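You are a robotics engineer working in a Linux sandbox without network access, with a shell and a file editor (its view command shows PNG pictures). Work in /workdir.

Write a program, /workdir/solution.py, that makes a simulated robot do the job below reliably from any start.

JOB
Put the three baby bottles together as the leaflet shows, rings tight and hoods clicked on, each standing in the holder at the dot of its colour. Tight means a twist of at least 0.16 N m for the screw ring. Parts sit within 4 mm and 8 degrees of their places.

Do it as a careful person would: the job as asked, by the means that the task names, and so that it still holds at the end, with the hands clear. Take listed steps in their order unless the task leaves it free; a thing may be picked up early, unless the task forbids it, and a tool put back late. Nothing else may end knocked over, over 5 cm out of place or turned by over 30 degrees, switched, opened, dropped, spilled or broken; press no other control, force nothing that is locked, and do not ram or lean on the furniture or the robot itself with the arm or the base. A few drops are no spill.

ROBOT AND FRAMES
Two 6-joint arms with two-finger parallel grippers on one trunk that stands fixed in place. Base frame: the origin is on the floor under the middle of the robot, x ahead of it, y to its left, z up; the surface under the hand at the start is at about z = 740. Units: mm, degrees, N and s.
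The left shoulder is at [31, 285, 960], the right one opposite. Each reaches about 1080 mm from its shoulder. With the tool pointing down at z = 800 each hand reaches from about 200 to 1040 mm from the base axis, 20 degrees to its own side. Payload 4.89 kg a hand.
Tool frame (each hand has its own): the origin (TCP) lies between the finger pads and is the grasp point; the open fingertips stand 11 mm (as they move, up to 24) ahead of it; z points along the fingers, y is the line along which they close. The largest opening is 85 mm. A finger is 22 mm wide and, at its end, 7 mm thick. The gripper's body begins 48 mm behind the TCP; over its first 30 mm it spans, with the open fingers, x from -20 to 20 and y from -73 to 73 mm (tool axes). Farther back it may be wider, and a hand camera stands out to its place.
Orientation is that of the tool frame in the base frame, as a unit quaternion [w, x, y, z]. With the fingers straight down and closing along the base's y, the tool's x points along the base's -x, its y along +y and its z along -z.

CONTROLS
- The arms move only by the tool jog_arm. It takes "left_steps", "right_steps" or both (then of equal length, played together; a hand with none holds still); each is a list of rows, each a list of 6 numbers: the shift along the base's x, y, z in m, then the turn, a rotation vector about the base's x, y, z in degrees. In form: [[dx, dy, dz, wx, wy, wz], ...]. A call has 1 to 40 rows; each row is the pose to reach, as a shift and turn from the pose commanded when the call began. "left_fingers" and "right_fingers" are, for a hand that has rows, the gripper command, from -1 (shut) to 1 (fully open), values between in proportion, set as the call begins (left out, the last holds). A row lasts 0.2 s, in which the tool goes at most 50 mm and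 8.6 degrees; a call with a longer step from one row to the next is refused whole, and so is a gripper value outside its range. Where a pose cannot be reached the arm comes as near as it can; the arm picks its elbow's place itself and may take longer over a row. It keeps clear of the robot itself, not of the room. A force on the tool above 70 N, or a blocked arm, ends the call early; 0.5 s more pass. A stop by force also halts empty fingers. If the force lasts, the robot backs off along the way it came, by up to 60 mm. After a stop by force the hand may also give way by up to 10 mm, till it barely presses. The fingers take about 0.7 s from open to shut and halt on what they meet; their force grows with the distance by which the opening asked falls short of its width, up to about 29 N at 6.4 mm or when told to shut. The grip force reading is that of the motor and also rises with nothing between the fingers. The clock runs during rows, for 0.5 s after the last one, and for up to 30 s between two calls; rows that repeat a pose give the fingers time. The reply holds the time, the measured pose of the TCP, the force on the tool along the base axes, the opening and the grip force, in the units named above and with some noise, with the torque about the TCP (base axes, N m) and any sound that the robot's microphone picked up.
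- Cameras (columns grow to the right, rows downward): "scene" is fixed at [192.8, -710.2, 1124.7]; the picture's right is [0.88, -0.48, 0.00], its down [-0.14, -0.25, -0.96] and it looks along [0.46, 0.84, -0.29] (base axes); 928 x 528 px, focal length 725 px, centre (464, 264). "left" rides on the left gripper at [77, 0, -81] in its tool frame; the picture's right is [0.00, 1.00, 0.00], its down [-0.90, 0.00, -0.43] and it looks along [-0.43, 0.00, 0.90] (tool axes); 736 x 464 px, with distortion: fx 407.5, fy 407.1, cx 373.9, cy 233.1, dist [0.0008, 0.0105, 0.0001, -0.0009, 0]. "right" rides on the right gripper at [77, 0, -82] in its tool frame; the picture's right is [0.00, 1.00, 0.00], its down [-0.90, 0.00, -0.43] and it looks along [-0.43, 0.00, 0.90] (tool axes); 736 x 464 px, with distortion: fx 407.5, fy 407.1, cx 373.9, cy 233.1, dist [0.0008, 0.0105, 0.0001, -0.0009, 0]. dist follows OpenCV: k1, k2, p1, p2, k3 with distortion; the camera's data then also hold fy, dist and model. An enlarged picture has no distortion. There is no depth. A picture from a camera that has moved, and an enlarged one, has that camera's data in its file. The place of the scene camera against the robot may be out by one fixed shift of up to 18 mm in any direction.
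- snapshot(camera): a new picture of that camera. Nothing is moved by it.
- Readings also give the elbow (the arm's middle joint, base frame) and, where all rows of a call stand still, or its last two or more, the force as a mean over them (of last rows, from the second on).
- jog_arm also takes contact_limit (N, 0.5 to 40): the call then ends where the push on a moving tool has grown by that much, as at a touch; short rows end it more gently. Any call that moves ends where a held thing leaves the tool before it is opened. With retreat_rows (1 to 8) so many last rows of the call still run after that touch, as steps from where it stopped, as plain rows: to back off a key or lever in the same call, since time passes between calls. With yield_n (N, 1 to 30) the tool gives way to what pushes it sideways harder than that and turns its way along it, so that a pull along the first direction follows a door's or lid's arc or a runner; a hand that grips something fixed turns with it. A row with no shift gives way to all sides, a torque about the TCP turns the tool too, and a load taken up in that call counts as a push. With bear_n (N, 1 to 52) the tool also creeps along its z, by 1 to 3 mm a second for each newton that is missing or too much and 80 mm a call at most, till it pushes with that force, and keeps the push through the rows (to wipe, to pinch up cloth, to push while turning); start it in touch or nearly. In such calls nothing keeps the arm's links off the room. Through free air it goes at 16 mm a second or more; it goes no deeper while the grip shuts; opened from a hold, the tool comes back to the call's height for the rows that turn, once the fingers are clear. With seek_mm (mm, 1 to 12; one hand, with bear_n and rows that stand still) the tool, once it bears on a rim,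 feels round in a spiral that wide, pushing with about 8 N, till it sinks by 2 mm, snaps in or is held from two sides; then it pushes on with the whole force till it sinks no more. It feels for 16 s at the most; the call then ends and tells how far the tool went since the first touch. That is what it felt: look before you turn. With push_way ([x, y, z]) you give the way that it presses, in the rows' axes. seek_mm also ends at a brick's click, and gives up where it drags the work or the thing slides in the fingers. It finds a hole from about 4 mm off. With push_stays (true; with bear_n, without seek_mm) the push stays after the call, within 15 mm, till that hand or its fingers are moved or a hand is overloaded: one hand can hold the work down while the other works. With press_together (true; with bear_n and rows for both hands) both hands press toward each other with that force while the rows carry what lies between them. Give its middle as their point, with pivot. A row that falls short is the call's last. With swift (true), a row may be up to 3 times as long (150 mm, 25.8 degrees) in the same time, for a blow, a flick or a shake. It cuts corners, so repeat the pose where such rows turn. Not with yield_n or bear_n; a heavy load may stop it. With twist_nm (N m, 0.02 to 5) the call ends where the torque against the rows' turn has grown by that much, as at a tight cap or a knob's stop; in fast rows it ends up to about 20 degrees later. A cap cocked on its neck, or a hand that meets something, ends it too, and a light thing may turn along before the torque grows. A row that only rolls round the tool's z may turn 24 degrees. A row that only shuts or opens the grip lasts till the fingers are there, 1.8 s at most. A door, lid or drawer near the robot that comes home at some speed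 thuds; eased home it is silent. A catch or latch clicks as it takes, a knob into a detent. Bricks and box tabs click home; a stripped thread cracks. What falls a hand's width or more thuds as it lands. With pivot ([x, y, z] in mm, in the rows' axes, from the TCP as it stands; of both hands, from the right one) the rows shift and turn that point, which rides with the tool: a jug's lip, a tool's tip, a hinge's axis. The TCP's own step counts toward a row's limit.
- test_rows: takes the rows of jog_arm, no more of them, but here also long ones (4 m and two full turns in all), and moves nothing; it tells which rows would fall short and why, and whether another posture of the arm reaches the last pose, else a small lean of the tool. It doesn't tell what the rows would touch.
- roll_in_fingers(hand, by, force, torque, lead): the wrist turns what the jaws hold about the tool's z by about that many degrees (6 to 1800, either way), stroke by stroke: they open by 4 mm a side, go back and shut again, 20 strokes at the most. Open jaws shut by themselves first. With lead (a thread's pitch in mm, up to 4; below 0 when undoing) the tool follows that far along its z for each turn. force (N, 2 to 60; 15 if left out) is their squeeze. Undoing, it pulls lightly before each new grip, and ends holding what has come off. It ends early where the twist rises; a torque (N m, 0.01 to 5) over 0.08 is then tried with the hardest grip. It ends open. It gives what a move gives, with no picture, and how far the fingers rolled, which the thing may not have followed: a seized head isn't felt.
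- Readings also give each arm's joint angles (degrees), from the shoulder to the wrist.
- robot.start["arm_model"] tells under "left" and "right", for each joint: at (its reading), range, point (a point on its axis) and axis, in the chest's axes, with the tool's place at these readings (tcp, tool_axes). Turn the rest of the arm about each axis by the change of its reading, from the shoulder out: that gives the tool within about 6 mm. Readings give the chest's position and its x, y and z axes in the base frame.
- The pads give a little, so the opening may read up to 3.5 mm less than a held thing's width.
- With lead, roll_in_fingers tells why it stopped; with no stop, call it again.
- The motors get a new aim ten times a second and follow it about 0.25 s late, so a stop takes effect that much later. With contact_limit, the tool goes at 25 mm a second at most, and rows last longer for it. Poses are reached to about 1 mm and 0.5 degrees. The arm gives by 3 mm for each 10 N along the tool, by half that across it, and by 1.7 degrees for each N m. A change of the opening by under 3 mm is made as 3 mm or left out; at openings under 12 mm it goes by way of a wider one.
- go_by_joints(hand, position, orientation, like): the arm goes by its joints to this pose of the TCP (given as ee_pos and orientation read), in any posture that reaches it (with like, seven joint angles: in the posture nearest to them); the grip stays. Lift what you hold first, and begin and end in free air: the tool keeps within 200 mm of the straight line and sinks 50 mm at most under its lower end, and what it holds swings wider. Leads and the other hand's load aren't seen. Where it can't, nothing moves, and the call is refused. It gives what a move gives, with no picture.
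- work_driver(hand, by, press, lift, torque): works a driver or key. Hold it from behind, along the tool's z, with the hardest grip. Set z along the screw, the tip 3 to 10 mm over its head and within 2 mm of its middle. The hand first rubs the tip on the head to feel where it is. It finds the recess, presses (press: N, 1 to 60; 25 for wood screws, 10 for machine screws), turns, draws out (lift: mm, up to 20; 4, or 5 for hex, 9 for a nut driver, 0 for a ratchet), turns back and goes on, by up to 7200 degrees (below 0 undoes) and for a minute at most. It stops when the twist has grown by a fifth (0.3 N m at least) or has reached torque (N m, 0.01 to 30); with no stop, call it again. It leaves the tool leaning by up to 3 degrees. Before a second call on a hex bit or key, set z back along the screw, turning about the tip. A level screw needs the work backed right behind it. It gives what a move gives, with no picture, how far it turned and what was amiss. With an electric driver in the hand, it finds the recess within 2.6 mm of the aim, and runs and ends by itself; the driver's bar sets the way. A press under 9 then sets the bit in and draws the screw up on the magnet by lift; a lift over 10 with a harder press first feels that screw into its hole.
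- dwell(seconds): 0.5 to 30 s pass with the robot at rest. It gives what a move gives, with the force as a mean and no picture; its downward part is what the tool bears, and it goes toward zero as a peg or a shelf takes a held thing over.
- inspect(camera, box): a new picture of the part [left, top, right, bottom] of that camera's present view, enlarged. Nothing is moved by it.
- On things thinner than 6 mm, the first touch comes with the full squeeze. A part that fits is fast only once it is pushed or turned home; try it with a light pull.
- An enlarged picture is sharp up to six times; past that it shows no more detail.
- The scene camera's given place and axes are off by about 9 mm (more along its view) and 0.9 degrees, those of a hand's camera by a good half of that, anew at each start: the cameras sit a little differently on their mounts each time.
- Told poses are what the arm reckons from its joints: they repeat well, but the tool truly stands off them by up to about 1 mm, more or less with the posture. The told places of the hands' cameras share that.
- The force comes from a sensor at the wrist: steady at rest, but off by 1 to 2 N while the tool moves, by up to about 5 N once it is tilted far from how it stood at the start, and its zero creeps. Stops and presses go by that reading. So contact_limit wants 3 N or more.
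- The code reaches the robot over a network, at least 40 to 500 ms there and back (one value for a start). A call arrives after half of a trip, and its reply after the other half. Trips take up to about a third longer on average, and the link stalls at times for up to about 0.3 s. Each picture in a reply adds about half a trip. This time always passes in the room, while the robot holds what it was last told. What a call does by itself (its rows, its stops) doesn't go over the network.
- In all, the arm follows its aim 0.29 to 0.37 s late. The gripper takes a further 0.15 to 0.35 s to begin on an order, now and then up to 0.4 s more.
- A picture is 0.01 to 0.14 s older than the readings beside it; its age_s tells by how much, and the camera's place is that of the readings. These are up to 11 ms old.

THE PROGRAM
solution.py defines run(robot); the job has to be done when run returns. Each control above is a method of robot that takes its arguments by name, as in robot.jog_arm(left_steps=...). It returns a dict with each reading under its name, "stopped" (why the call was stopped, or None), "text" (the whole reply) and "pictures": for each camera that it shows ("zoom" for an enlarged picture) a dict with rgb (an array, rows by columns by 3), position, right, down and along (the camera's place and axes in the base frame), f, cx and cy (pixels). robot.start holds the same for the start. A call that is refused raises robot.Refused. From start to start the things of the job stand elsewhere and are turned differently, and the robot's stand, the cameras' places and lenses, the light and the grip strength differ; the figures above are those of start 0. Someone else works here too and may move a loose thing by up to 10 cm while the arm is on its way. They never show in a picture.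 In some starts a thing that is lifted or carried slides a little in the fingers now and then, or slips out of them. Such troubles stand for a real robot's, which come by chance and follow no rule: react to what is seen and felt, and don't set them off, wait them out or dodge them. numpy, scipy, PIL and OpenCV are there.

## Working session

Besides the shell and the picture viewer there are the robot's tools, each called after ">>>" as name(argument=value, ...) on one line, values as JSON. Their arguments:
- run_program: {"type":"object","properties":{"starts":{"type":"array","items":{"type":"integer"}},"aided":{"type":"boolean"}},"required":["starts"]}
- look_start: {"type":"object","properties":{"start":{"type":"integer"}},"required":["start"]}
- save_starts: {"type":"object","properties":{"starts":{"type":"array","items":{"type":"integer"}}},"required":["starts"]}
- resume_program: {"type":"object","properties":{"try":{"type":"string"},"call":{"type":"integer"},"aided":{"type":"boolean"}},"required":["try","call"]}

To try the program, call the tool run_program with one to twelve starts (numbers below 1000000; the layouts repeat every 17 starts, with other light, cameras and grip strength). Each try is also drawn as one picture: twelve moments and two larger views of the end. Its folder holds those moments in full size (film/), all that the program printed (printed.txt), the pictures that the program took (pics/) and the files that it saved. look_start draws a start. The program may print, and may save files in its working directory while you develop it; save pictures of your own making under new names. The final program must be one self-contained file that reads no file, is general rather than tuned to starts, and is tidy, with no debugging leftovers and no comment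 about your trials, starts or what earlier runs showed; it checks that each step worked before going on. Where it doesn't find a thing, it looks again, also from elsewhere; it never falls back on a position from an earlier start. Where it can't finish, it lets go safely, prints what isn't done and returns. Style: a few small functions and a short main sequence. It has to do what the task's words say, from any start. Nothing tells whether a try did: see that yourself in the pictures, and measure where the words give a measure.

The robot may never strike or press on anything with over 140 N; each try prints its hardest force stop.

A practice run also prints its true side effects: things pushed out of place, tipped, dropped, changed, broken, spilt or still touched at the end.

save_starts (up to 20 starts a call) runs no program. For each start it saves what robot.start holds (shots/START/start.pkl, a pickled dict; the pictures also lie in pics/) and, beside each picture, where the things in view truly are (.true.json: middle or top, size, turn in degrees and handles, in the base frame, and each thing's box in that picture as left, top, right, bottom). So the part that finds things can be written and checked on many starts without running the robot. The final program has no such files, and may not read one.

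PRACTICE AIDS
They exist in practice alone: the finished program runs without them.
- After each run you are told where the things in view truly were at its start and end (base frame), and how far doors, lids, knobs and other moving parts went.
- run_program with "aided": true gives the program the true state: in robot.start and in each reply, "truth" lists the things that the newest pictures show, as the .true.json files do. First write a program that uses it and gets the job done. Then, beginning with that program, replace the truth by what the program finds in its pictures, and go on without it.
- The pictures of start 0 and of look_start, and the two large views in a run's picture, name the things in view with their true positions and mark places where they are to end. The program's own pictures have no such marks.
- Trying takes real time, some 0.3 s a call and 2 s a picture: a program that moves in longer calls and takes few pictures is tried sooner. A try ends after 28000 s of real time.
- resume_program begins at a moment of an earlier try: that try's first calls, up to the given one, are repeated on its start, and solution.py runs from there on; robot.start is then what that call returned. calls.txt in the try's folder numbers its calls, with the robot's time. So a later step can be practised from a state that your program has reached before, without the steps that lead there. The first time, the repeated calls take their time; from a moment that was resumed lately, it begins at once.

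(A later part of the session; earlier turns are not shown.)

```bash
cd /workdir; sed -n 163,385p runs/031_start204/log.txt | cut -c1-210 | grep -v '^ *[0-9]* *[0-9.]*      <' | grep -n -i -E 'teat|!!|The ' | cut -c1-220 | head -90
```

```text
5: 352  720.8      * stopped in row 15 (left hand): the force on the tool changed by as much as was asked; the commanded pose now l [] [636.1   3.8 888.2] F [ 0.  -1.1  1.4]
9: 357  726.7  do_step  teat teal
10: 357  726.7   examine  <teat [524.7  -3.6 750. ] t1 s0.78 [err [ 0.8 -0.3 -0.1] true tilt 0]>
11: 366  746.8      study <teat [524.6  -3.8 750.8] t0 s0.88 [err [ 0.6 -0.8  0.8] true tilt 0]> snug 0.71
12: 366  746.8   = examine <teat [524.6  -3.8 750. ] t0 s0.88 [err [ 0.6 -0.8  0. ] true tilt 0]> 
13: 366  746.8   take  <teat [524.6  -3.8 750. ] t0 s0.88 [err [ 0.6 -0.8  0. ] true tilt 0]> <right h8 lean0 op43 m9 tilt0>
14: 369  751.9      seen <teat [525.   -3.6 750. ] t0 s0.76 [err [ 1.  -0.6  0. ] true tilt 0]> snug 0.76 shift [0.4 0.2 0. ] 
20: 379  774.5   lower_soft right <teat [637.4 176.1 868. ] t0 s0.00 [err [  1.4   0.1 -95. ] true tilt 1]>
25: 389  792.5     seen <teat [638.3 175.6 868. ] t0 s0.78 [err [ 1.3 -0.4  0. ] true tilt 0]> snug 0.64 shift [ 0.8 -0.5  0. ] 
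26: 389  792.5  do_step  teat yellow
27: 389  792.5   examine  <teat [ 487.3 -213.3  751.2] t5 s0.96 [err [7.5 1.1 5.1] true tilt 32]>
28: 396  808.8      study <teat [ 488.3 -213.3  749.7] t30 s0.92 [err [ 0.4 -0.1  1.4] true tilt 32]> snug 0.52
29: 396  808.8   = examine <teat [ 488.3 -213.3  749.7] t30 s0.92 [err [ 0.4 -0.1  1.4] true tilt 32]> 
30: 396  808.8   plan_move  <teat [ 488.3 -213.3  749.7] t30 s0.92 [err [ 0.4 -0.1  1.4] true tilt 32]> 
31: 396  808.8   = plan_move (<right h8 lean0 op43 m6 tilt30> <right h8 lean0 op43 m9 tilt0> <teat [516. -78. 750.] t0 s0.00 [err [ 37. 135.   4.] true tilt 32]>) cpu 2.6
32: 396  808.8   take  <teat [ 488.3 -213.3  749.7] t30 s0.92 [err [ 0.4 -0.1  1.4] true tilt 32]> <right h8 lean0 op43 m6 tilt30>
33: 399  816.6      seen <teat [ 488.  -213.3  749.7] t30 s0.67 [err [ 0.1 -0.1  1.4] true tilt 32]> snug 0.57 shift [-0.3  0.   0. ] 
36: 405  831.1      * stopped in row 6 (right hand): the held thing left the tool; the commanded pose is now the measured one [] [ 427.6 -211.2  858.3] F [ 0.1 -2.  -2.1]
37: 405  831.1    !! take the right arm was stopped in row 6 (right hand): the held thing left the tool; the commanded pose is now the measured one
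38: 405  831.1   !! do_step the right arm was stopped in row 6 (right hand): the held thing left the tool; the commanded pose is now the measured one
39: 405  831.1  The yellow bottle, at its teat: the right arm was stopped in row 6 (right hand): the held thing left the tool; the commanded pose is now the measured one; looking again.
44: 436  876.7    look_at_seat  <teat [637.2  89.4 868. ] t0 s0.00 [err [  0.2 -86.6   0. ] true tilt 0]>
45: 436  876.7     examine  <teat [637.2  89.4 868. ] t0 s0.00 [err [  0.2 -86.6   0. ] true tilt 0]>
46: 442  891.7        study <teat [636.7  90.6 867.7] t8 s0.00 [err [ -2.2 -86.9  -0.5] true tilt 0]> snug 0.31
47: 442  891.7      !! examine the teat is not where it was
50: 442  891.7    look_at_seat  <teat [637.1   3.4 868. ] t0 s0.00 [err [   0.1 -172.6    0. ] true tilt 0]>
51: 442  891.7     examine  <teat [637.1   3.4 868. ] t0 s0.00 [err [   0.1 -172.6    0. ] true tilt 0]>
52: 449  913.8        study <teat [636.9   3.9 866.6] t3 s0.00 [err [  -0.9 -172.4   -1.4] true tilt 0]> snug 0.27
53: 449  913.8      !! examine the teat is not where it was
56: 475  959.7  built {'teal': ['bottle', 'vent', 'teat'], 'yellow': ['bottle', 'vent'], 'pink': ['bottle', 'vent']}
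57: 475  959.7  do_step  teat yellow
58: 475  959.7   examine  <teat [ 712.3 -266.5  745.8] t24 s0.98 [err [ 1.4 -0.9 -1.8] true tilt 26]>
59: 481  973.2      study <teat [ 710.2 -266.3  748.3] t26 s0.92 [err [ 0.2 -1.1  0.5] true tilt 26]> snug 0.63
60: 481  973.2   = examine <teat [ 710.2 -266.3  748.3] t26 s0.92 [err [ 0.2 -1.1  0.5] true tilt 26]> 
61: 481  973.2   plan_move  <teat [ 710.2 -266.3  748.3] t26 s0.92 [err [ 0.2 -1.1  0.5] true tilt 26]> 
62: 481  973.2   = plan_move (<right h9.5 lean-20 op43 m7 tilt13> <right h9.5 lean-20 op43 m4 tilt20> <teat [756. -38. 750.] t0 s0.00 [err [ 46. 235.   4.] true tilt 26]>) 
63: 481  973.2   take  <teat [ 710.2 -266.3  748.3] t26 s0.92 [err [ 0.2 -1.1  0.5] true tilt 26]> <right h9.5 lean-20 op43 m7 tilt13>
64: 485  986.1      seen <teat [ 710.5 -266.3  748.3] t26 s1.00 [err [ 0.5 -1.1  0.5] true tilt 26]> snug 0.68 shift [ 0.2 -0.   0. ] 
68: 491 1000.0   put_down right <right h9.5 lean-20 op43 m4 tilt20> <teat [756. -38. 750.] t0 s0.00 [err [ 63. 249. -88.] true tilt 26]>
69: 496 1013.8      * stopped in row 17 (right hand): the force on the tool changed by as much as was asked; the commanded pose now  [] [749.5 -40.3 780.4] F [ 0.3 -2.   0. ]
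71: 499 1018.7   = put_down <teat [756. -38. 750.] t0 s0.00 [err [-0.  1.  0.] true tilt 0]> 
72: 499 1018.7   examine  <teat [756. -38. 750.] t0 s0.00 [err [-0.  1.  0.] true tilt 0]>
73: 507 1033.4      study <teat [756.4 -39.5 751. ] t0 s0.96 [err [ 0.3 -0.5  1. ] true tilt 0]> snug 0.60
74: 507 1033.4   = examine <teat [756.3 -39.5 750. ] t0 s0.96 [err [ 0.3 -0.5  0. ] true tilt 0]> 
75: 507 1033.4   take  <teat [756.3 -39.5 750. ] t0 s0.96 [err [ 0.3 -0.5  0. ] true tilt 0]> <right h8 lean0 op43 m9 tilt0>
76: 510 1041.2      seen <teat [757.  -39.3 750. ] t0 s0.93 [err [ 1.  -0.3  0. ] true tilt 0]> snug 0.61 shift [0.7 0.2 0. ] 
82: 520 1062.9   lower_soft right <teat [637.1  89.4 868. ] t0 s0.00 [err [  0.1 -86.6   0. ] true tilt 0]>
87: 530 1080.7     seen <teat [637.6  89.4 868. ] t0 s0.80 [err [ 1.6 -0.6  0. ] true tilt 0]> snug 0.71 shift [ 0.5 -0.   0. ] 
88: 530 1080.7  do_step  teat pink
89: 530 1080.7   examine  <teat [ 470.7 -226.7  753.4] t81 s0.75 [err [ 0.5 -0.8  0.3] true tilt 91]>
90: 537 1095.1      study <teat [ 470.6 -225.8  755.8] t87 s0.88 [err [ 0.4 -1.   0.6] true tilt 91]> snug 0.57
91: 537 1095.1   = examine <teat [ 470.6 -225.8  755.8] t87 s0.88 [err [ 0.4 -1.   0.6] true tilt 91]> 
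92: 537 1095.1   plan_move  <teat [ 470.6 -225.8  755.8] t87 s0.88 [err [ 0.4 -1.   0.6] true tilt 91]> 
93: 537 1095.1   = plan_move (<right h9.5 lean-35 op43 m-4 tilt52> <right h9.5 lean-35 op43 m-1 tilt35> <teat [516. -78. 750.] t0 s0.00 [err [ 28. 149.  12.] true tilt 91]>) 
94: 537 1095.1   take  <teat [ 470.6 -225.8  755.8] t87 s0.88 [err [ 0.4 -1.   0.6] true tilt 91]> <right h9.5 lean-35 op43 m-4 tilt52>
95: 541 1107.3      seen <teat [ 471.  -225.8  755.8] t87 s0.91 [err [ 0.9 -1.   0.6] true tilt 91]> snug 0.55 shift [0.4 0.  0. ] 
96: 544 1115.5      * stopped in row 15 (right hand): the force on the tool changed by as much as was asked; the commanded pose now  [] [ 499.8 -229.5  772.1] F [0.3 2.1 1.6]
98: 544 1115.5    !! take the right fingers met something on their way
99: 544 1115.5   !! do_step the right fingers met something on their way
100: 544 1115.5  The pink bottle, at its teat: the right fingers met something on their way; looking again.
106: 577 1164.3    look_at_seat  <teat [637.3   3.4 868. ] t0 s0.00 [err [  1.3 -86.6   0. ] true tilt 0]>
107: 577 1164.3     examine  <teat [637.3   3.4 868. ] t0 s0.00 [err [  1.3 -86.6   0. ] true tilt 0]>
108: 584 1183.0        study <teat [636.9   3.9 866.9] t3 s0.00 [err [ -0.  -86.4  -1.1] true tilt 0]> snug 0.26
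109: 584 1183.0      !! examine the teat is not where it was
112: 610 1227.7  built {'teal': ['bottle', 'vent', 'teat'], 'yellow': ['bottle', 'vent', 'teat'], 'pink': ['bottle', 'vent']}
113: 610 1227.7  do_step  teat pink
114: 610 1227.7   examine  <teat [ 471.  -226.6  752.9] t79 s0.73 [err [ 0.7 -0.7  0.2] true tilt 91]>
115: 616 1241.0      study <teat [ 470.5 -225.8  755.3] t87 s0.87 [err [ 0.3 -1.   0.3] true tilt 91]> snug 0.56
116: 616 1241.0   = examine <teat [ 470.5 -225.8  755.3] t87 s0.87 [err [ 0.3 -1.   0.3] true tilt 91]> 
117: 616 1241.0   plan_move  <teat [ 470.5 -225.8  755.3] t87 s0.87 [err [ 0.3 -1.   0.3] true tilt 91]> 
118: 616 1241.0   = plan_move (<right h9.5 lean-35 op43 m-4 tilt52> <right h9.5 lean-35 op43 m-1 tilt35> <teat [516. -78. 750.] t0 s0.00 [err [ 28. 149.  12.] true tilt 91]>) 
119: 616 1241.0   take  <teat [ 470.5 -225.8  755.3] t87 s0.87 [err [ 0.3 -1.   0.3] true tilt 91]> <right h9.5 lean-35 op43 m-4 tilt52>
120: 620 1252.5      seen <teat [ 470.5 -225.9  755.3] t87 s0.91 [err [ 0.4 -1.1  0.3] true tilt 91]> snug 0.54 shift [ 0.1 -0.1  0. ] 
121: 623 1260.6      * stopped in row 15 (right hand): the force on the tool changed by as much as was asked; the commanded pose now  [] [ 500.8 -229.7  772.3] F [0.6 2.8 1.5]
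123: 623 1260.6    !! take the right fingers met something on their way
124: 623 1260.6   !! do_step the right fingers met something on their way
125: 623 1260.6  The pink bottle, at its teat: the right fingers met something on their way; looking again.
131: 656 1309.7    look_at_seat  <teat [637.6   3.3 868. ] t0 s0.00 [err [  1.6 -86.7   0. ] true tilt 0]>
132: 656 1309.7     examine  <teat [637.6   3.3 868. ] t0 s0.00 [err [  1.6 -86.7   0. ] true tilt 0]>
133: 663 1328.1        study <teat [636.6   4.1 866.9] t2 s0.00 [err [ -0.  -86.2  -1.1] true tilt 0]> snug 0.27
134: 663 1328.1      !! examine the teat is not where it was
137: 689 1373.5  built {'teal': ['bottle', 'vent', 'teat'], 'yellow': ['bottle', 'vent', 'teat'], 'pink': ['bottle', 'vent']}
138: 689 1373.5  do_step  teat pink
139: 689 1373.5   examine  <teat [ 471.1 -226.1  753.1] t79 s0.73 [err [ 0.7 -0.5  0.6] true tilt 91]>
140: 695 1386.7      study <teat [ 470.5 -225.9  755.5] t87 s0.86 [err [ 0.4 -1.1  0.5] true tilt 91]> snug 0.55
141: 695 1386.7   = examine <teat [ 470.5 -225.9  755.5] t87 s0.86 [err [ 0.4 -1.1  0.5] true tilt 91]> 
142: 695 1386.7   plan_move  <teat [ 470.5 -225.9  755.5] t87 s0.86 [err [ 0.4 -1.1  0.5] true tilt 91]> 
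143: 695 1386.7   = plan_move (<right h9.5 lean-35 op43 m-4 tilt52> <right h9.5 lean-35 op43 m-1 tilt35> <teat [516. -78. 750.] t0 s0.00 [err [ 28. 149.  12.] true tilt 91]>) 
144: 695 1386.7   take  <teat [ 470.5 -225.9  755.5] t87 s0.86 [err [ 0.4 -1.1  0.5] true tilt 91]> <right h9.5 lean-35 op43 m-4 tilt52>
145: 699 1398.1      seen <teat [ 470.6 -225.5  755.5] t87 s0.91 [err [ 0.5 -0.7  0.5] true tilt 91]> snug 0.55 shift [0.1 0.4 0. ] 
```

```bash
cd /workdir; cat dev/p4_plan.py
```

```text
# ---------------------------------------------------------------- the arms' reach and shape

SHOULDERS = {"left": np.array([60.0, 420.0, 960.0]), "right": np.array([60.0, -420.0, 960.0])}
UPPER_ARM, FOREARM, WRIST_ASIDE, WRIST_LINK, WRIST_TO_TCP = 425, 392, 134, 100, 242
CAMERA, CAMERA_PITCH = np.array([77.0, 0.0, -81.0]), 25.5


class Pose(namedtuple("Pose", "position rotation")):
    def shifted(self, shift):
        return Pose(self.position + shift, self.rotation)

    def backed(self, distance):
        return self.shifted(-distance * self.rotation[:, 2])

    def turned(self, rotation, about):
        return Pose(about + rotation @ (self.position - about), rotation @ self.rotation)

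    def carry(self, part):
        """From the tool's frame to the base frame."""
        return part.moved(self.position, self.rotation)

    def angle_to(self, other):
        return np.degrees(Rotation.from_matrix(self.rotation @ other.rotation.T).magnitude())

    def take(self, part):
        """From the base frame to the tool's frame."""
        return part.moved(-self.position, self.rotation.T, self.position)


def posture(hand, pose):
    """Balls (middles, radii) round the wrist and forearm and how strained the arm is; None if out of reach."""
    shoulder, inward, along = SHOULDERS[hand], -np.sign(SHOULDERS[hand][1]), pose.rotation[:, 2]
    wrist = pose.position - WRIST_TO_TCP * along
    span = np.linalg.norm((wrist - shoulder)[:2])
    if span < 230:
        return None
    out = heading(bearing(wrist - shoulder) - inward * np.degrees(np.arcsin(WRIST_ASIDE / span)))
    aside = np.cross(UP, out)
    pitch, roll = np.arctan2(along @ out, -along[2]), np.degrees(np.arcsin(along @ aside))
    link = np.cos(pitch) * out + np.sin(pitch) * UP
    twist = angle_between(-pose.rotation[:, 0], link)
    knuckle = wrist - WRIST_LINK * link
    end = knuckle - inward * WRIST_ASIDE * aside
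    reach = np.linalg.norm(end - shoulder)
    if not 200 < reach < 800 or not -55 < inward * roll < 68 or twist > 166 or not -55 < np.degrees(pitch) < 85:
        return None
    bend = np.arccos((reach ** 2 + UPPER_ARM ** 2 - FOREARM ** 2) / (2 * reach * UPPER_ARM))
    elbow = shoulder + UPPER_ARM * turn(aside, -np.degrees(bend)) @ unit(end - shoulder)
    caps = end - 40 * inward * aside, knuckle - 48 * link, wrist - 48 * along
    middles = np.vstack([np.linspace(elbow, end, 7), (end + knuckle) / 2, knuckle, wrist - 50 * link, wrist,
                         wrist + 55 * along, *caps])
    strain = angle_between(along, -UP) / 6 + twist / 25 + max(0, reach - 740) / 8 + max(0, abs(roll) - 50) / 3
    return middles, np.array([55, 50, 50, 50, 50, 50, 56, 50, 56, 45, 56, 48, 44, 44, 44]), strain


@lru_cache(None)
def gripper_shape(gap):
    """Points on the fingers and cameras and balls round the body, in the tool's axes."""
    points = []
    for finger in finger_sections(gap):
        for near, far in zip(finger, finger[1:]):
            for cut in np.linspace(near, far, int((near - far)[0, 2] / 10) + 1, endpoint=False):
                points += [cut, (cut + np.roll(cut, 1, axis=0)) / 2]
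    for xs, ys, zs in (((45, 70, 98), (-24, 0, 24), (-112, -95, -77)), ((-56, -35), (-24, 0, 24), (-122, -100, -79))):
        points.append(list(itertools.product(xs, ys, zs)))
    points = np.vstack(points + [[(0, 0, -48), (20, 0, -48), (-20, 0, -48)]])
    return np.vstack([points, np.outer([-105, -130, -155], UP)]), np.r_[np.zeros(len(points)), 42, 44, 44]


def arm_shape(hand, poses, gap, held=None):
    """Balls round the arm, the hand and what it holds, at all of the poses; None if one is out of reach."""
    points, radii = gripper_shape(round(gap))
    if held:
        points = np.vstack([points, held.surface()[::2]])
        radii = np.r_[radii, np.zeros(len(points) - len(radii))]
    balls = []
    for pose in poses:
        arm = posture(hand, pose)
        if arm is None:
            return None
        balls += [np.c_[pose.position + points @ pose.rotation.T, radii], np.c_[arm[0], arm[1]]]
    return np.vstack(balls)


def apart(balls, others):
    """The least distance between two sets of balls."""
    near = ((balls[:, :3] > others[:, :3].min(0) - 150) & (balls[:, :3] < others[:, :3].max(0) + 150)).all(1)
    return (cdist(balls[near, :3], others[:, :3]) - balls[near, 3:] - others[:, 3]).min(initial=50)


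def clearance(room, hand, poses, gap, held=None, without=(), others=None):
    """How far the arm stays from the room's things, and from other balls, at all of the poses."""
    balls = arm_shape(hand, poses, gap, held)
    if balls is None:
        return -np.inf
    gap = (room.distance(balls[:, :3], without) - balls[:, 3]).min()
    return gap if others is None or gap < 0 else min(gap, apart(balls, others))


def barred(room, hand, pose):
    """Whether this arm has already failed to get to a pose much like this one."""
    return any(pose.angle_to(goal) < 10 and np.linalg.norm(pose.position - goal.position) < 110
               for goal in room.not_reached[hand])


def between(hand, start, goal, step=40.0, turn_step=7.0):
    """Poses on a straight line, turning the way round that keeps the wrist off its stop."""
    ends = []
    for position, rotation in (start, goal):
        lean, out = swing(-rotation[:, 2]), bearing(position - SHOULDERS[hand])
        out += np.sign(SHOULDERS[hand][1]) * 12
        twist = out + wrap(bearing(lean.T @ -rotation[:, 0]) - out)
        ends.append(np.r_[position, Rotation.from_matrix(lean).as_rotvec(degrees=True), twist])
    if angle_between(start.rotation[:, 0], goal.rotation[:, 0]) < 15:
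        ends[1][6] = ends[0][6] + wrap(ends[1][6] - ends[0][6])
    change = ends[1] - ends[0]
    count = max(np.linalg.norm(change[:3]) / step, (np.linalg.norm(change[3:6]) + abs(change[6])) / turn_step)
    return [Pose(x[:3], turn(x[3:6], 1) @ turn(UP, x[6]) @ DOWN) for x in np.linspace(*ends, int(count) + 2)[1:]]


def look_pose(target, azimuth, slant, distance, pitch=CAMERA_PITCH):
    """The camera stands in this azimuth from the target and sees it at this pitch from the tool's axis."""
    rotation = turn(UP, azimuth + 180) @ turn(heading(90), pitch - slant) @ DOWN
    eye = target + distance * turn(heading(azimuth + 90), slant) @ UP
    return Pose(eye - rotation @ CAMERA, rotation)


# ---------------------------------------------------------------- grasps

# A grip meets the part's axis at a height, that deep behind the fingertips, leaning from the axis.
Grip = namedtuple("Grip", "height depth lean width")
Grasp = namedtuple("Grasp", "hand grip pose opening merit")
TOP_GRIPS = {"bottle": Grip(74, 12, 0, 48), "vent": Grip(15, 8, 0, 34), "teat": Grip(8, 3, 0, 25),
             "ring": Grip(6, 3.8, 0, 50), "hood": Grip(11, 6, 0, 50)}
SIDE_GRIPS = {"bottle": [(72, 12, 48), (38, 12, 52), (108, 5, 32)], "vent": [(15, 4, 34)], "teat": [(9.5, 3, 25)],
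              "ring": [(8, 3, 50)], "hood": [(14, 6, 50)]}
FOOT_GRIPS = {"vent": [(3, 2, 27)], "ring": [(4, 3, 50)]}
STEADY_GRIP, STEADY_OPENING = Grip(58, 11, -65, 52), 68
STROKE, STROKE_OPENING = 90, 62
STAND_OFF = 95


def grips(kind):
    families = ((SIDE_GRIPS, (20, 35, 50, 65, 90, 100, 115, 135)), (FOOT_GRIPS, (114, 124, 135)))
    return [TOP_GRIPS[kind]] + [Grip(height, depth, side * lean, width) for family, leans in families
                                for height, depth, width in family.get(kind, ()) for lean in leans for side in (1, -1)]


def grasp_pose(part, grip, roll):
    rotation = swing(part.axis) @ turn(UP, bearing(part.axis) + roll) @ turn(heading(90), grip.lean) @ DOWN
    return Pose(part.at(grip.height) + (grip.depth - fingertip(grip.width)) * rotation[:, 2], rotation)


def way_to(pose):
    return [pose.backed(back) for back in (0, 15, 35, 60, STAND_OFF)]


def best_grasp(room, hand, part, grip, without=(), rolls=range(0, 360, 15)):
    """The easiest and roomiest way round the part's axis for this hand to take it, or leave it, with this grip."""
    poses = [pose for pose in (grasp_pose(part, grip, roll) for roll in rolls) if pose.rotation[2, 2] < -0.35]
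    arms = [(posture(hand, pose), pose) for pose in poses if not barred(room, hand, pose)]
    best = None
    for strain, pose in sorted(((arm[2], pose) for arm, pose in arms if arm), key=lambda x: x[0]):
        if best and best.merit > 12 - strain:
            break
        if clearance(room, hand, [pose], grip.width, without=(part, *without)) < 3:
            continue
        way_in = way_to(pose)
        for spare in (18, 9):
            opening = grip.width + spare
            room_left = clearance(room, hand, way_in, opening, without=(part, *without))
            merit = min(room_left, 12) - strain - (18 - spare) / 2
            shape = arm_shape(hand, way_in[:2], opening) if room_left > 3 else None
            if shape is not None and (part.distance(shape[:, :3]) - shape[:, 3]).min() > 1.4:
                best = Grasp(hand, grip, pose, opening, merit) if not best or merit > best.merit else best
                break
    return best


def all_grasps(room, part, without, step):
    """For each hand and grip the best grasp, tried in steps of so many degrees round the part; the best first."""
    grasps = [best_grasp(room, hand, part, grip, without, range(0, 360, step))
              for hand in HANDS for grip in grips(part.kind)]
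    return sorted(filter(None, grasps), key=lambda grasp: -grasp.merit)


def seat_grasp(room, hand, kind, colour):
    """How this hand would hold a part on its seat, with the camera over the dots."""
    for offset in (0, 20, -20, 40, -40):
        grasp = best_grasp(room, hand, room.seat(kind, colour), TOP_GRIPS[kind], (colour,), [room.holder.back + offset])
        if grasp and posture(hand, grasp.pose.backed(hover_height(kind))):
            return grasp
    return None


def hover_height(kind):
    return 150 if kind == "bottle" else STAND_OFF


def nearer_first(part):
    return sorted(HANDS, key=lambda hand: np.linalg.norm(part.foot - SHOULDERS[hand]))


def plan_fitting(room, part, colour):
    """The grasps with which one hand, the nearer if it can, takes a standing part and leaves it on its seat."""
    for hand in nearer_first(part):
        plan = best_grasp(room, hand, part, TOP_GRIPS[part.kind]), seat_grasp(room, hand, part.kind, colour)
        if all(plan):
            return plan
    return None


def resting(part, spot, axis):
    """The part with this axis, its middle over the spot and its lowest point on it."""
    moved = Part(part.kind, part.colour, spot - axis * part.height / 2, axis)
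    return moved.moved(UP * (spot[2] - moved.surface()[:, 2].min()))


def settled(part):
    """How a part that touches the table comes to rest once it is let go."""
    upright = Part(part.kind, part.colour, np.r_[part.foot[:2], part.surface()[:, 2].min()])
    return upright if part.tilt < part.tipping else part


def ways_to_leave(room, part, takes, spot, tilt, without):
    """Grasps that take a part and leave it at a spot with this tilt, with the part as left; the best first."""
    takes = [take for take in takes if abs(abs(take.grip.lean) - tilt) < 69][:4 if tilt else 8]
    targets = [resting(part, spot, turn(heading(a), tilt) @ UP) for a in range(0, 360, 45 if tilt else 360)]
    plans = [(take, best_grasp(room, take.hand, target, take.grip, without), target)
             for target in targets for take in takes]
    return sorted((plan for plan in plans if plan[1]), key=lambda plan: -plan[0].merit - plan[1].merit)


def plan_move(room, part, suits, origin=None):
    """How to stand a part up at a free spot that suits, or else to lay it so that this can be done next."""
    without = (part, origin, *room.under(part))
    takes = all_grasps(room, part, without, 15) or all_grasps(room, part, without, 4)
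    spots = [spot for spot in room.free_spots(origin or part, part.radius)[:14] if suits(resting(part, spot, UP))]
    for share, count in ((0, 14), (0.45, 3), (0.85, 0 if part.kind == "bottle" else 3)):
        for spot in spots[:count]:
            for plan in ways_to_leave(room, part, takes, spot, share * part.tipping, without):
                return plan
    for spot in [] if origin else room.free_spots(part, part.size)[:4]:
        for plan in ways_to_leave(room, part, takes, spot, LYING[part.kind], without)[:4]:
            if part.tilt > 130 or plan_move(room, plan[2], suits, origin=part):
                return plan
    return None


def plan_screwing(room, colour):
    """All ways, loose parts aside, for one hand to hold a bottle from the side and the other to stroke its ring."""
    bottle, ring = room.seat("bottle", colour), room.seat("ring", colour).moved(-PROUD["ring"] * UP)
    offsets = (0, 8, -8, 11, -11, 20, -20)
    for (steady, turner), side, offset in itertools.product((HANDS, HANDS[::-1]), (0, 180), offsets):
        roll = room.holder.back + side + offset
        hold = grasp_pose(bottle, STEADY_GRIP, roll)
        room_left = clearance(room, steady, way_to(hold), STEADY_OPENING, without=room.loose)
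        for flip in (0, 180) if room_left > 3 and not barred(room, steady, hold) else ():
            start = grasp_pose(ring, TOP_GRIPS["ring"], roll + flip + STROKE / 2)
            sweep = [start.turned(turn(UP, -a), ring.foot) for a in np.linspace(0, STROKE, 7)]
            balls = arm_shape(turner, sweep + [start.backed(STAND_OFF)], STROKE_OPENING)
            if balls is not None and apart(balls, arm_shape(steady, [hold], STEADY_GRIP.width)) > 4:
                merit = min(room_left, 8) - posture(steady, hold)[2] - posture(turner, sweep[3])[2]
                yield (Grasp(steady, STEADY_GRIP, hold, STEADY_OPENING, merit),
                       Grasp(turner, TOP_GRIPS["ring"], start, STROKE_OPENING, merit))
```

```bash
cd /workdir; cat dev/p6_job.py
```

```text
# ---------------------------------------------------------------- looking round

# Places to look from: so far ahead and to the left of the holder, and pitched so far.
OVERVIEW = [(-170, -400, 0), (-100, -400, 20), (-100, -130, 20), (-170, -130, 0),
            (-170, 90, 0), (-100, 90, 20), (-100, 360, 20), (-170, 360, 0)]
FURTHER = [(-270, 520, 0), (0, 520, 10), (0, 220, 0), (-270, 200, -10),
           (-270, -200, -10), (0, -220, 0), (0, -520, 10), (-270, -520, 0)]
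# Looks at the holder's dots: azimuth, slant, distance and pitch.
FAR_LOOKS = [(-90, 16, 300, 16), (-45, 28, 390, 28), (0, 8, 300, 8), (0, 38, 320, 33), (45, 12, 400, 14),
             (90, 30, 310, 28)]
NEAR_LOOKS = [(-40, 14, 190, 14), (0, 12, 160, 12), (0, 20, 220, 20), (40, 14, 190, 14)]


def overview_pose(x, y, pitch):
    return Pose(np.array([x, y, 1085.0]), turn(heading(90), -pitch) @ DOWN)


def search_holder(cell):
    """Look from one place after another until the holder's dots are seen."""
    for x, y in itertools.product((570, 660, 480), (30, -110, 200, 340, -250)):
        with suppress(NoWay):
            holder = find_holder(cell.view_from("left" if y > 100 else "right", overview_pose(x, y, 0)))
            if holder:
                return holder
    raise Trouble("the holder was not found")


def calibrate(cell, hand, looks, within):
    """Find how a hand's camera truly sits, and its white, from views of the holder's dots."""
    arm, holder, whites = cell.use(hand), cell.room.holder, []
    for azimuth, *view_from in looks:
        pose = look_pose(holder.dot, holder.back + 180 + azimuth, *view_from)
        if arm.clearance([pose]) > 15:
            arm.travel(pose)
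            view = arm.view()
            for dot in dots_near(holder, view, within):
                arm.sightings.append((view, dot.colour, view.project(dot.place)))
                whites.append(dot.white)
    if len(arm.sightings) < 7:
        raise Trouble(f"the {hand} camera saw too little of the holder's dots")
    arm.mount, cell.room.holder = solve_mount(arm.sightings, holder)
    arm.white = arm.white + np.median(whites or [0], axis=0)


def sight_holder(room, view):
    """Bring the holder's place up to date from a picture that shows at least one of its dots."""
    dots = dots_near(room.holder, view, 10)
    if not dots:
        raise Trouble("the holder is not where it was")
    room.holder = room.holder.through(dots)


def look_poses(room, hand, part):
    """Two easy poses that see the part unhidden and from well apart."""
    options = []
    for azimuth, slant in itertools.product(range(0, 360, 20), (38, 22)):
        pose = look_pose(part.middle, azimuth, slant, 225 + 1.3 * part.size)
        arm, sight = posture(hand, pose), unit(pose.position + pose.rotation @ CAMERA - part.middle)
        if arm and not barred(room, hand, pose) and clearance(room, hand, [pose], 85) > 15:
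            free = room.distance(part.middle + np.outer(np.arange(30, 200, 12), sight), without=(part,)).min()
            options.append((pose, sight, 2.5 * min(free - part.radius, 0) - arm[2]))
    pairs = [(min(angle_between(a[1], b[1]), 62) + a[2] + b[2], a[0], b[0])
             for a, b in itertools.combinations(options, 2)]
    return max(pairs, key=lambda pair: pair[0], default=(-np.inf,))


def examine(cell, part):
    """The exact pose of a part from two close looks."""
    room = cell.room
    looks = {hand: look_poses(room, hand, part) for hand in HANDS}
    hand = max(HANDS, key=lambda hand: looks[hand][0] + 12 * (hand == nearer_first(part)[0]))
    if len(looks[hand]) < 3:
        raise Trouble(f"the {part} cannot be looked at")
    views = []
    for pose in looks[hand][1:]:
        views.append(cell.view_from(hand, pose, part))
        for other in room.loose + room.fitted(without=room.under(part)):
            if (other.middle - part.middle) @ views[-1].axes[2] < -15:
                views[-1].block(other.surface())
    seen = study(part, views)
    if seen.score < 0.4 or snugness(seen, views) < 0.25:
        raise Trouble(f"the {part} is not where it was")
    level = min((TABLE_Z, MAT_Z), key=lambda z: abs(z - seen.foot[2]))
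    if seen.tilt < 6 and abs(seen.foot[2] - level) < 4.5 and not room.under(seen):
        seen = replace(seen, foot=np.r_[seen.middle[:2], level], axis=UP)
    room.loose = [seen if other is part else other for other in room.loose]
    return seen


def shift_of(part, view, within, motions=SHIFTS[:2], snug=0.25):
    """By how much one close picture shows a part to be off its expected place; None if it is not so near."""
    tries = [part, fit(part, [view], motions, (6, 4))]
    seen = snuggest([fit(start, [view], motions, (2.5, 1.5, 1, 1), sharp=True) for start in tries], [view], 1)[0]
    shift = seen.foot - part.foot
    return shift if seen.score > 0.3 and snugness(seen, [view]) > snug and np.linalg.norm(shift) < within else None


def look_at_seat(cell, seat):
    """Whether close looks show this part on its seat. One that lies askew there counts as loose."""
    try:
        seen = examine(cell, replace(seat, shows=(seat.shows[0], np.inf)))
    except Trouble:
        return False
    offset = seen.middle - seat.middle
    if np.linalg.norm(offset / [5, 5, 3.5 + PROUD.get(seat.kind, 0)]) < 1 and seen.tilt < 7:
        return True
    if offset[2] > -8:
        cell.room.loose.append(replace(seen, shows=WHOLE))
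    return False


def overview(cell, places):
    """Pictures from high over these places, taken by empty hands."""
    middle, views = cell.room.holder.cup_of(cell.room.holder.order[1]), []
    for ahead, left, pitch in places:
        pose = overview_pose(middle[0] + ahead, middle[1] + left, pitch)
        hands = [hand for hand in (HANDS if left > 0 else HANDS[::-1])
                 if not cell.arms[hand].held and clearance(cell.room, hand, [pose], 85) > 20]
        if hands:
            with suppress(NoWay):
                views.append(cell.view_from(hands[0], pose))
    return views


def find_loose(cell, views):
    """Add the loose parts that these pictures show. One seen but faintly counts only after a close look."""
    room = cell.room
    for view, part in itertools.product(views, room.fitted()):
        view.block(part.surface())
    room.loose = find_parts(views, room.lacking(), room.loose)
    for part in [part for part in room.loose if part.score < 0.58]:
        try:
            examine(cell, part)
        except Trouble:
            room.loose.remove(part)


def check_bottle(cell, colour, top_seen):
    """Bring the list of what is built into one bottle up to date: a part may have fallen onto it, or off it."""
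    room, kinds = cell.room, cell.room.built[colour]
    for seat in [room.seat(kind, colour) for kind in list(SEATS)[len(kinds):][:1]]:
        room.loose = [part for part in room.loose if part.kind != seat.kind or colour not in room.under(part)]
        for part in [replace(seat, colour=own) for kind, own in sorted(set(room.lacking())) if kind == seat.kind]:
            if look_at_seat(cell, part):
                if part.colour == seat.colour:
                    kinds.append(seat.kind)
                else:
                    room.loose.append(part)
                return
    while kinds and not (top_seen or room.fast(colour) or room.lying_on(colour)
                         or look_at_seat(cell, room.seat(kinds[-1], colour))):
        room.finished.discard((kinds.pop(), colour))


def survey(cell):
    """Find the holder, what sits in it and all loose parts; for any not seen, look on the bottles and further off."""
    room, views = cell.room, overview(cell, OVERVIEW)
    room.holder = find_holder_again(room.holder, views[2:] + views[:2]) or search_holder(cell)
    if room.leaflet is None:
        room.map_out(views)
    seen = {colour: kinds and fit(room.seat(kinds[-1], colour), views, SHIFTS, (5, 4, 3)).score > 0.4
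            for colour, kinds in room.built.items()}
    room.loose = []
    find_loose(cell, views)
    for colour in COLOURS:
        check_bottle(cell, colour, seen[colour])
    if room.lacking():
        find_loose(cell, views + overview(cell, FURTHER))


# ---------------------------------------------------------------- taking and leaving parts

# A touch further over its place than this is an obstacle, not a part that has slid a little in the fingers.
LEEWAY = {"bottle": 21, "vent": 9, "teat": 13, "ring": 7, "hood": 14}


def take(cell, part, grasp):
    """Pick a part up, after a last look that it is still there."""
    arm = cell.use(grasp.hand)
    arm.travel(grasp.pose.backed(STAND_OFF))
    shift = shift_of(part, arm.view(part), within=4)
    if shift is None:
        raise Trouble(f"the {part} is not seen where it was")
    arm.fingers(grasp.opening)
    arm.reach(grasp.pose.shifted(shift), near=min(part.height + 6, 60))
    arm.grasp(part, grasp.grip.width)
    held = arm.pose.take(part.moved(shift))
    arm.held, arm.grip = held.moved(held.at(grasp.grip.height) * [0, -1, 0]), grasp.grip
    cell.room.loose.remove(part)
    arm.withdraw()
    return arm


def pose_to_leave(arm, target):
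    """The pose, close to the present one in its turn, at which the held part comes to lie as the target does."""
    held, pose = arm.aim.carry(arm.held), arm.aim
    if angle_between(held.axis, target.axis) > 1.5:
        rotation = turn(unit(np.cross(held.axis, target.axis)), angle_between(held.axis, target.axis))
        pose = pose.turned(rotation, held.foot)
    return pose.shifted(target.foot - held.foot)


def put_down(arm, grasp, target):
    """Set the held part down at a free spot."""
    hover = grasp.pose.shifted(60 * UP)
    arm.travel(hover)
    short = arm.approach(pose_to_leave(arm, target), -UP, near=50, beyond=5, touch=3.5)
    if short is not None and short > max(12, LEEWAY[target.kind]):
        arm.slide(hover, step=20)
        arm.way_out = None
        raise Trouble(f"something is in the way of the {target}")
    arm.room.loose.append(settled(target))
    arm.let_go(grasp.opening)
    return arm.room.loose[-1]


def put_away(cell, arm):
    """Set the held part down at the first spot that proves free, after a look whether the holder has been moved."""
    room, part = cell.room, arm.pose.carry(arm.held)
    room.holder = find_holder_again(room.holder, overview(cell, OVERVIEW[2:6])) or room.holder
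    cell.use(arm.hand)
    for spot in room.free_spots(part, part.size)[:8]:
        target = resting(part, spot, UP if part.tilt < 15 else part.axis)
        grasp = arm.held and best_grasp(room, arm.hand, target, arm.grip)
        if grasp:
            with suppress(Trouble):
                put_down(arm, grasp, target)


def make_ready(cell, part, suits):
    """Look at a part and move it until it stands upright at a place that suits."""
    for _ in range(5):
        part = examine(cell, part)
        if part.tilt == 0 and suits(part):
            return part
        plan = plan_move(cell.room, part, suits)
        if plan is None:
            raise Trouble(f"no way to take the {part} and stand it up")
        part = put_down(take(cell, part, plan[0]), *plan[1:])
    raise Trouble(f"the {part} would not stand")


# ---------------------------------------------------------------- the steps of the leaflet

TWIST = 0.22
# How far over its seat the grip on a soft part is eased, and to which opening.
EASING = {"teat": (5.5, 27), "hood": (3, 48.5)}


def sight_seat(arm, kind, colour):
    """Where the held part is to go, from a picture of the holder and of what already sits there."""
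    room, view = arm.room, arm.view()
    sight_holder(room, view)
    shift = shift_of(room.seat(room.built[colour][-1], colour), view, within=3) if room.built[colour] else None
    return room.seat(kind, colour).moved(0 if shift is None else shift)


def lower_soft(arm, seat):
    """Squeezed, a soft part is oval. Let it spring back in the fingers just over its seat, then follow it down."""
    goal, (over, opening) = pose_to_leave(arm, seat), EASING[seat.kind]
    short = arm.approach(goal.shifted(over * UP), -UP, near=48 - over, touch=4.5)
    if short is not None:
        if short + over > LEEWAY[seat.kind]:
            raise Trouble(f"the {seat} would not go onto its seat")
        arm.slide(arm.aim.shifted(2 * UP))
    sight_holder(arm.room, arm.view())
    arm.fingers(opening)
    arm.approach(goal, -UP, near=(arm.aim.position - goal.position)[2], beyond=1, touch=4)


def lower_rigid(arm, seat):
    """Lower the held part until it rests on its seat. Where it catches on a rim, work toward where it sinks deeper."""
    goal, near, least, azimuth = pose_to_leave(arm, seat), 48, np.inf, 0
    for step in 2 * [0] + 5 * [1.6, 1.6, 0.7] + 5 * [3]:
        trial = goal.shifted(step * heading(azimuth))
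        short = arm.approach(trial, -UP, near, beyond=12, touch=4.5)
        if short is None:
            raise Trouble(f"the {seat} found nothing to rest on")
        if short < LEEWAY[seat.kind]:
            sight_holder(arm.room, arm.view())
            return
        if short < least - 0.3:
            goal, least = trial, short
        else:
            azimuth += 137
        near = short + 8
        arm.slide(arm.aim.shifted(8 * UP))
    raise Trouble(f"the {seat} would not go onto its seat")


def leave_on_seat(cell, arm, kind, colour, opening):
    """Set the held part on its seat, let go, and see that it stays there."""
    seat, held, cell.sounds = sight_seat(arm, kind, colour), arm.held, ""
    (lower_soft if kind in EASING else lower_rigid)(arm, seat)
    arm.let_go(opening)
    if shift_of(seat, arm.view(seat), within=3, snug=0.42) is None:
        arm.fingers(0)
        if arm.gap > 10:
            arm.held = held
            raise Trouble(f"the {seat} clings to the fingers")
        if not look_at_seat(cell, cell.room.seat(kind, colour)):
            raise Trouble(f"the {seat} does not sit right")


def choose_part(room, seat):
    """Of the loose parts that fit, one that stands well and near."""
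    fitting = [part for part in room.loose if (part.kind, part.colour) == (seat.kind, seat.colour)]
    if not fitting:
        raise Trouble(f"no {seat} is to be seen")
    return min(fitting, key=lambda part: np.linalg.norm((part.foot - seat.foot)[:2]) + 10 * part.tilt)


def fit_part(cell, kind, colour):
    """Fetch a part of this kind and set it on the bottle of this colour, or the bottle into its cup."""
    room = cell.room
    for part in room.lying_on(colour):
        make_ready(cell, part, lambda part: not room.under(part))
    part = make_ready(cell, choose_part(room, room.seat(kind, colour)), lambda part: plan_fitting(room, part, colour))
    pick, leave = plan_fitting(room, part, colour)
    arm = take(cell, part, pick)
    arm.travel(leave.pose.backed(hover_height(kind)))
    leave_on_seat(cell, arm, kind, colour, leave.opening)
    room.built[colour].append(kind)


def make_room_to_screw(cell, colour):
    """The best plan for screwing this ring, after moving loose parts out of the steadying hand's way."""
    room = cell.room
    for _ in range(6):
        plans = []
        for hold, stroke in plan_screwing(room, colour):
            balls = arm_shape(hold.hand, [hold.pose.backed(back) for back in range(0, 141, 20)], hold.opening)
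            if balls is not None:
                blocking = [p for p in room.loose if (p.distance(balls[:, :3]) - balls[:, 3]).min() < 8]
                plans.append((hold.merit - 30 * len(blocking), hold, stroke, balls, blocking))
        if not plans:
            break
        _, hold, stroke, balls, blocking = max(plans, key=lambda plan: plan[0])
        if not blocking:
            return hold, stroke
        make_ready(cell, blocking[0], lambda p: (p.distance(balls[:, :3]) - balls[:, 3]).min() > 25)
    raise Trouble(f"no room to steady the {colour} bottle")


def steady_bottle(cell, colour, hold):
    """Take hold of a bottle in its cup from the side."""
    arm, bottle = cell.use(hold.hand, hold.opening), cell.room.seat("bottle", colour)
    arm.travel(hold.pose.backed(STAND_OFF))
    across_and_up = np.array([hold.pose.rotation[:, 1], UP]) @ SHIFTS
    shift = shift_of(bottle, arm.view(bottle), within=6, motions=across_and_up)
    if shift is None:
        raise Trouble(f"the {bottle} is not seen in its cup")
    arm.reach(hold.pose.shifted(shift * [1, 1, 0]), near=45)
    arm.grasp(bottle, hold.grip.width)
    return arm


def stroke_ring(arm, ring, start, step):
    """Grip the ring and turn it clockwise by one stroke; tells the degrees turned and the twist at a stop."""
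    arm.slide(start)
    arm.grasp(ring, TOP_GRIPS["ring"].width)
    before, slack, aim = arm.pose, arm.reading("moment")[2], arm.aim
    stopped = arm.jog([aim.turned(turn(UP, -a), aim.position) for a in np.arange(step, STROKE + 1, step)],
                      bear_n=4, twist_nm=TWIST)
    turned = wrap(bearing(before.rotation[:, 0]) - bearing(arm.pose.rotation[:, 0]))
    twist = abs(arm.reading("moment")[2] - slack) if stopped else 0
    arm.fingers(STROKE_OPENING)
    arm.aim = arm.pose
    return turned, twist


def screw_ring(cell, colour):
    """Screw a ring down, while the other hand keeps the bottle from turning, until it twice holds the twist."""
    hold, stroke = make_room_to_screw(cell, colour)
    steady, ring = steady_bottle(cell, colour, hold), cell.room.seat("ring", colour)
    arm, tight = steady.other, 0
    arm.fingers(85)
    arm.travel(stroke.pose.backed(STAND_OFF))
    shift = shift_of(ring, arm.view(ring), within=6)
    if shift is None:
        raise Trouble(f"the {ring} is not seen on its bottle")
    start = stroke.pose.shifted(shift)
    arm.fingers(stroke.opening)
    arm.reach(start, near=30)
    for _ in range(16):
        turned, twist = stroke_ring(arm, ring, start, 4.5 if tight else 7.5)
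        tight = tight + 1 if twist > 0.85 * TWIST and (not tight or turned < 20) else 0
        if tight == 2:
            break
    arm.withdraw()
    arm.travel(REST[arm.hand])
    steady.let_go(hold.opening)
    if tight < 2:
        raise Trouble(f"the {ring} did not come tight")


def press_hood(cell, colour):
    """Press a hood down with shut fingers until it is heard to click."""
    hood = cell.room.seat("hood", colour)
    grasps = filter(None, (seat_grasp(cell.room, hand, "hood", colour) for hand in HANDS))
    grasp = max(grasps, key=lambda g: g.merit + 20 * cell.arms[g.hand].at_work, default=None)
    if grasp is None:
        raise Trouble(f"no way to the {hood}")
    arm = cell.use(grasp.hand, 0)
    top = Pose(hood.at(hood.height + fingertip(0)), grasp.pose.rotation)
    arm.travel(top.backed(25))
    for force in (28, 38, 48):
        arm.approach(top, -UP, near=10, beyond=4, touch=4)
        arm.jog([arm.aim] * 8, bear_n=force)
        arm.withdraw()
        if "snap" in cell.sounds or "click" in cell.sounds:
            return
    raise Trouble(f"the {hood} did not click")


# ---------------------------------------------------------------- the job

PATIENCE = 9


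def clear_hands(cell):
    """Set down what is held, let go, and take both hands out of the way."""
    for arm in sorted(cell.arms.values(), key=lambda arm: -arm.aim.position[2]):
        if arm.held and arm.reading("finger_gap") > 10:
            put_away(cell, arm)
        arm.held = None
        if arm.way_out:
            arm.let_go(min(85, arm.reading("finger_gap") + 14))
        if arm.at_work:
            arm.travel(REST[arm.hand])


def get_ready(cell):
    """Find the holder, set both cameras right by it, and find all the parts."""
    cell.room.holder = search_holder(cell)
    for hand in HANDS[::-1]:
        cell.arms[hand].sightings = []
        calibrate(cell, hand, FAR_LOOKS, within=30)
    survey(cell)
    for hand in HANDS:
        calibrate(cell, hand, NEAR_LOOKS, within=7)


def do_step(cell, kind, colour):
    """One step of the leaflet on one bottle."""
    if kind not in cell.room.built[colour]:
        fit_part(cell, kind, colour)
    if kind == "ring":
        screw_ring(cell, colour)
    if kind == "hood":
        press_hood(cell, colour)
    cell.room.finished.add((kind, colour))


def open_steps(room):
    return [(kind, colour) for kind in SEATS for colour in COLOURS if (kind, colour) not in room.finished]


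def assemble(cell):
    """Work through the leaflet. After any trouble, look round anew; a bottle that keeps giving trouble is left."""
    troubles, in_order = Counter(), True
    while steps := [step for step in open_steps(cell.room) if troubles[step[1]] < PATIENCE]:
        try:
            if in_order:
                do_step(cell, *steps[0])
            else:
                clear_hands(cell)
                survey(cell)
            in_order = True
        except Trouble as trouble:
            print(f"The {steps[0][1]} bottle, at its {steps[0][0]}: {trouble}; looking again.")
            troubles[steps[0][1]] += 1
            in_order = False


def attempt(action, cell, times):
    for _ in range(times):
        try:
            action(cell)
            return True
        except Trouble as trouble:
            print(f"Trouble: {trouble}.")
    return False


def run(robot):
    cell = Cell(robot)
    if attempt(get_ready, cell, 3):
        assemble(cell)
    attempt(clear_hands, cell, 2)
    undone = [f"{kind} ({colour})" for kind, colour in open_steps(cell.room)]
    print("Not done: " + ", ".join(undone) if undone else "All three bottles are put together.")
```

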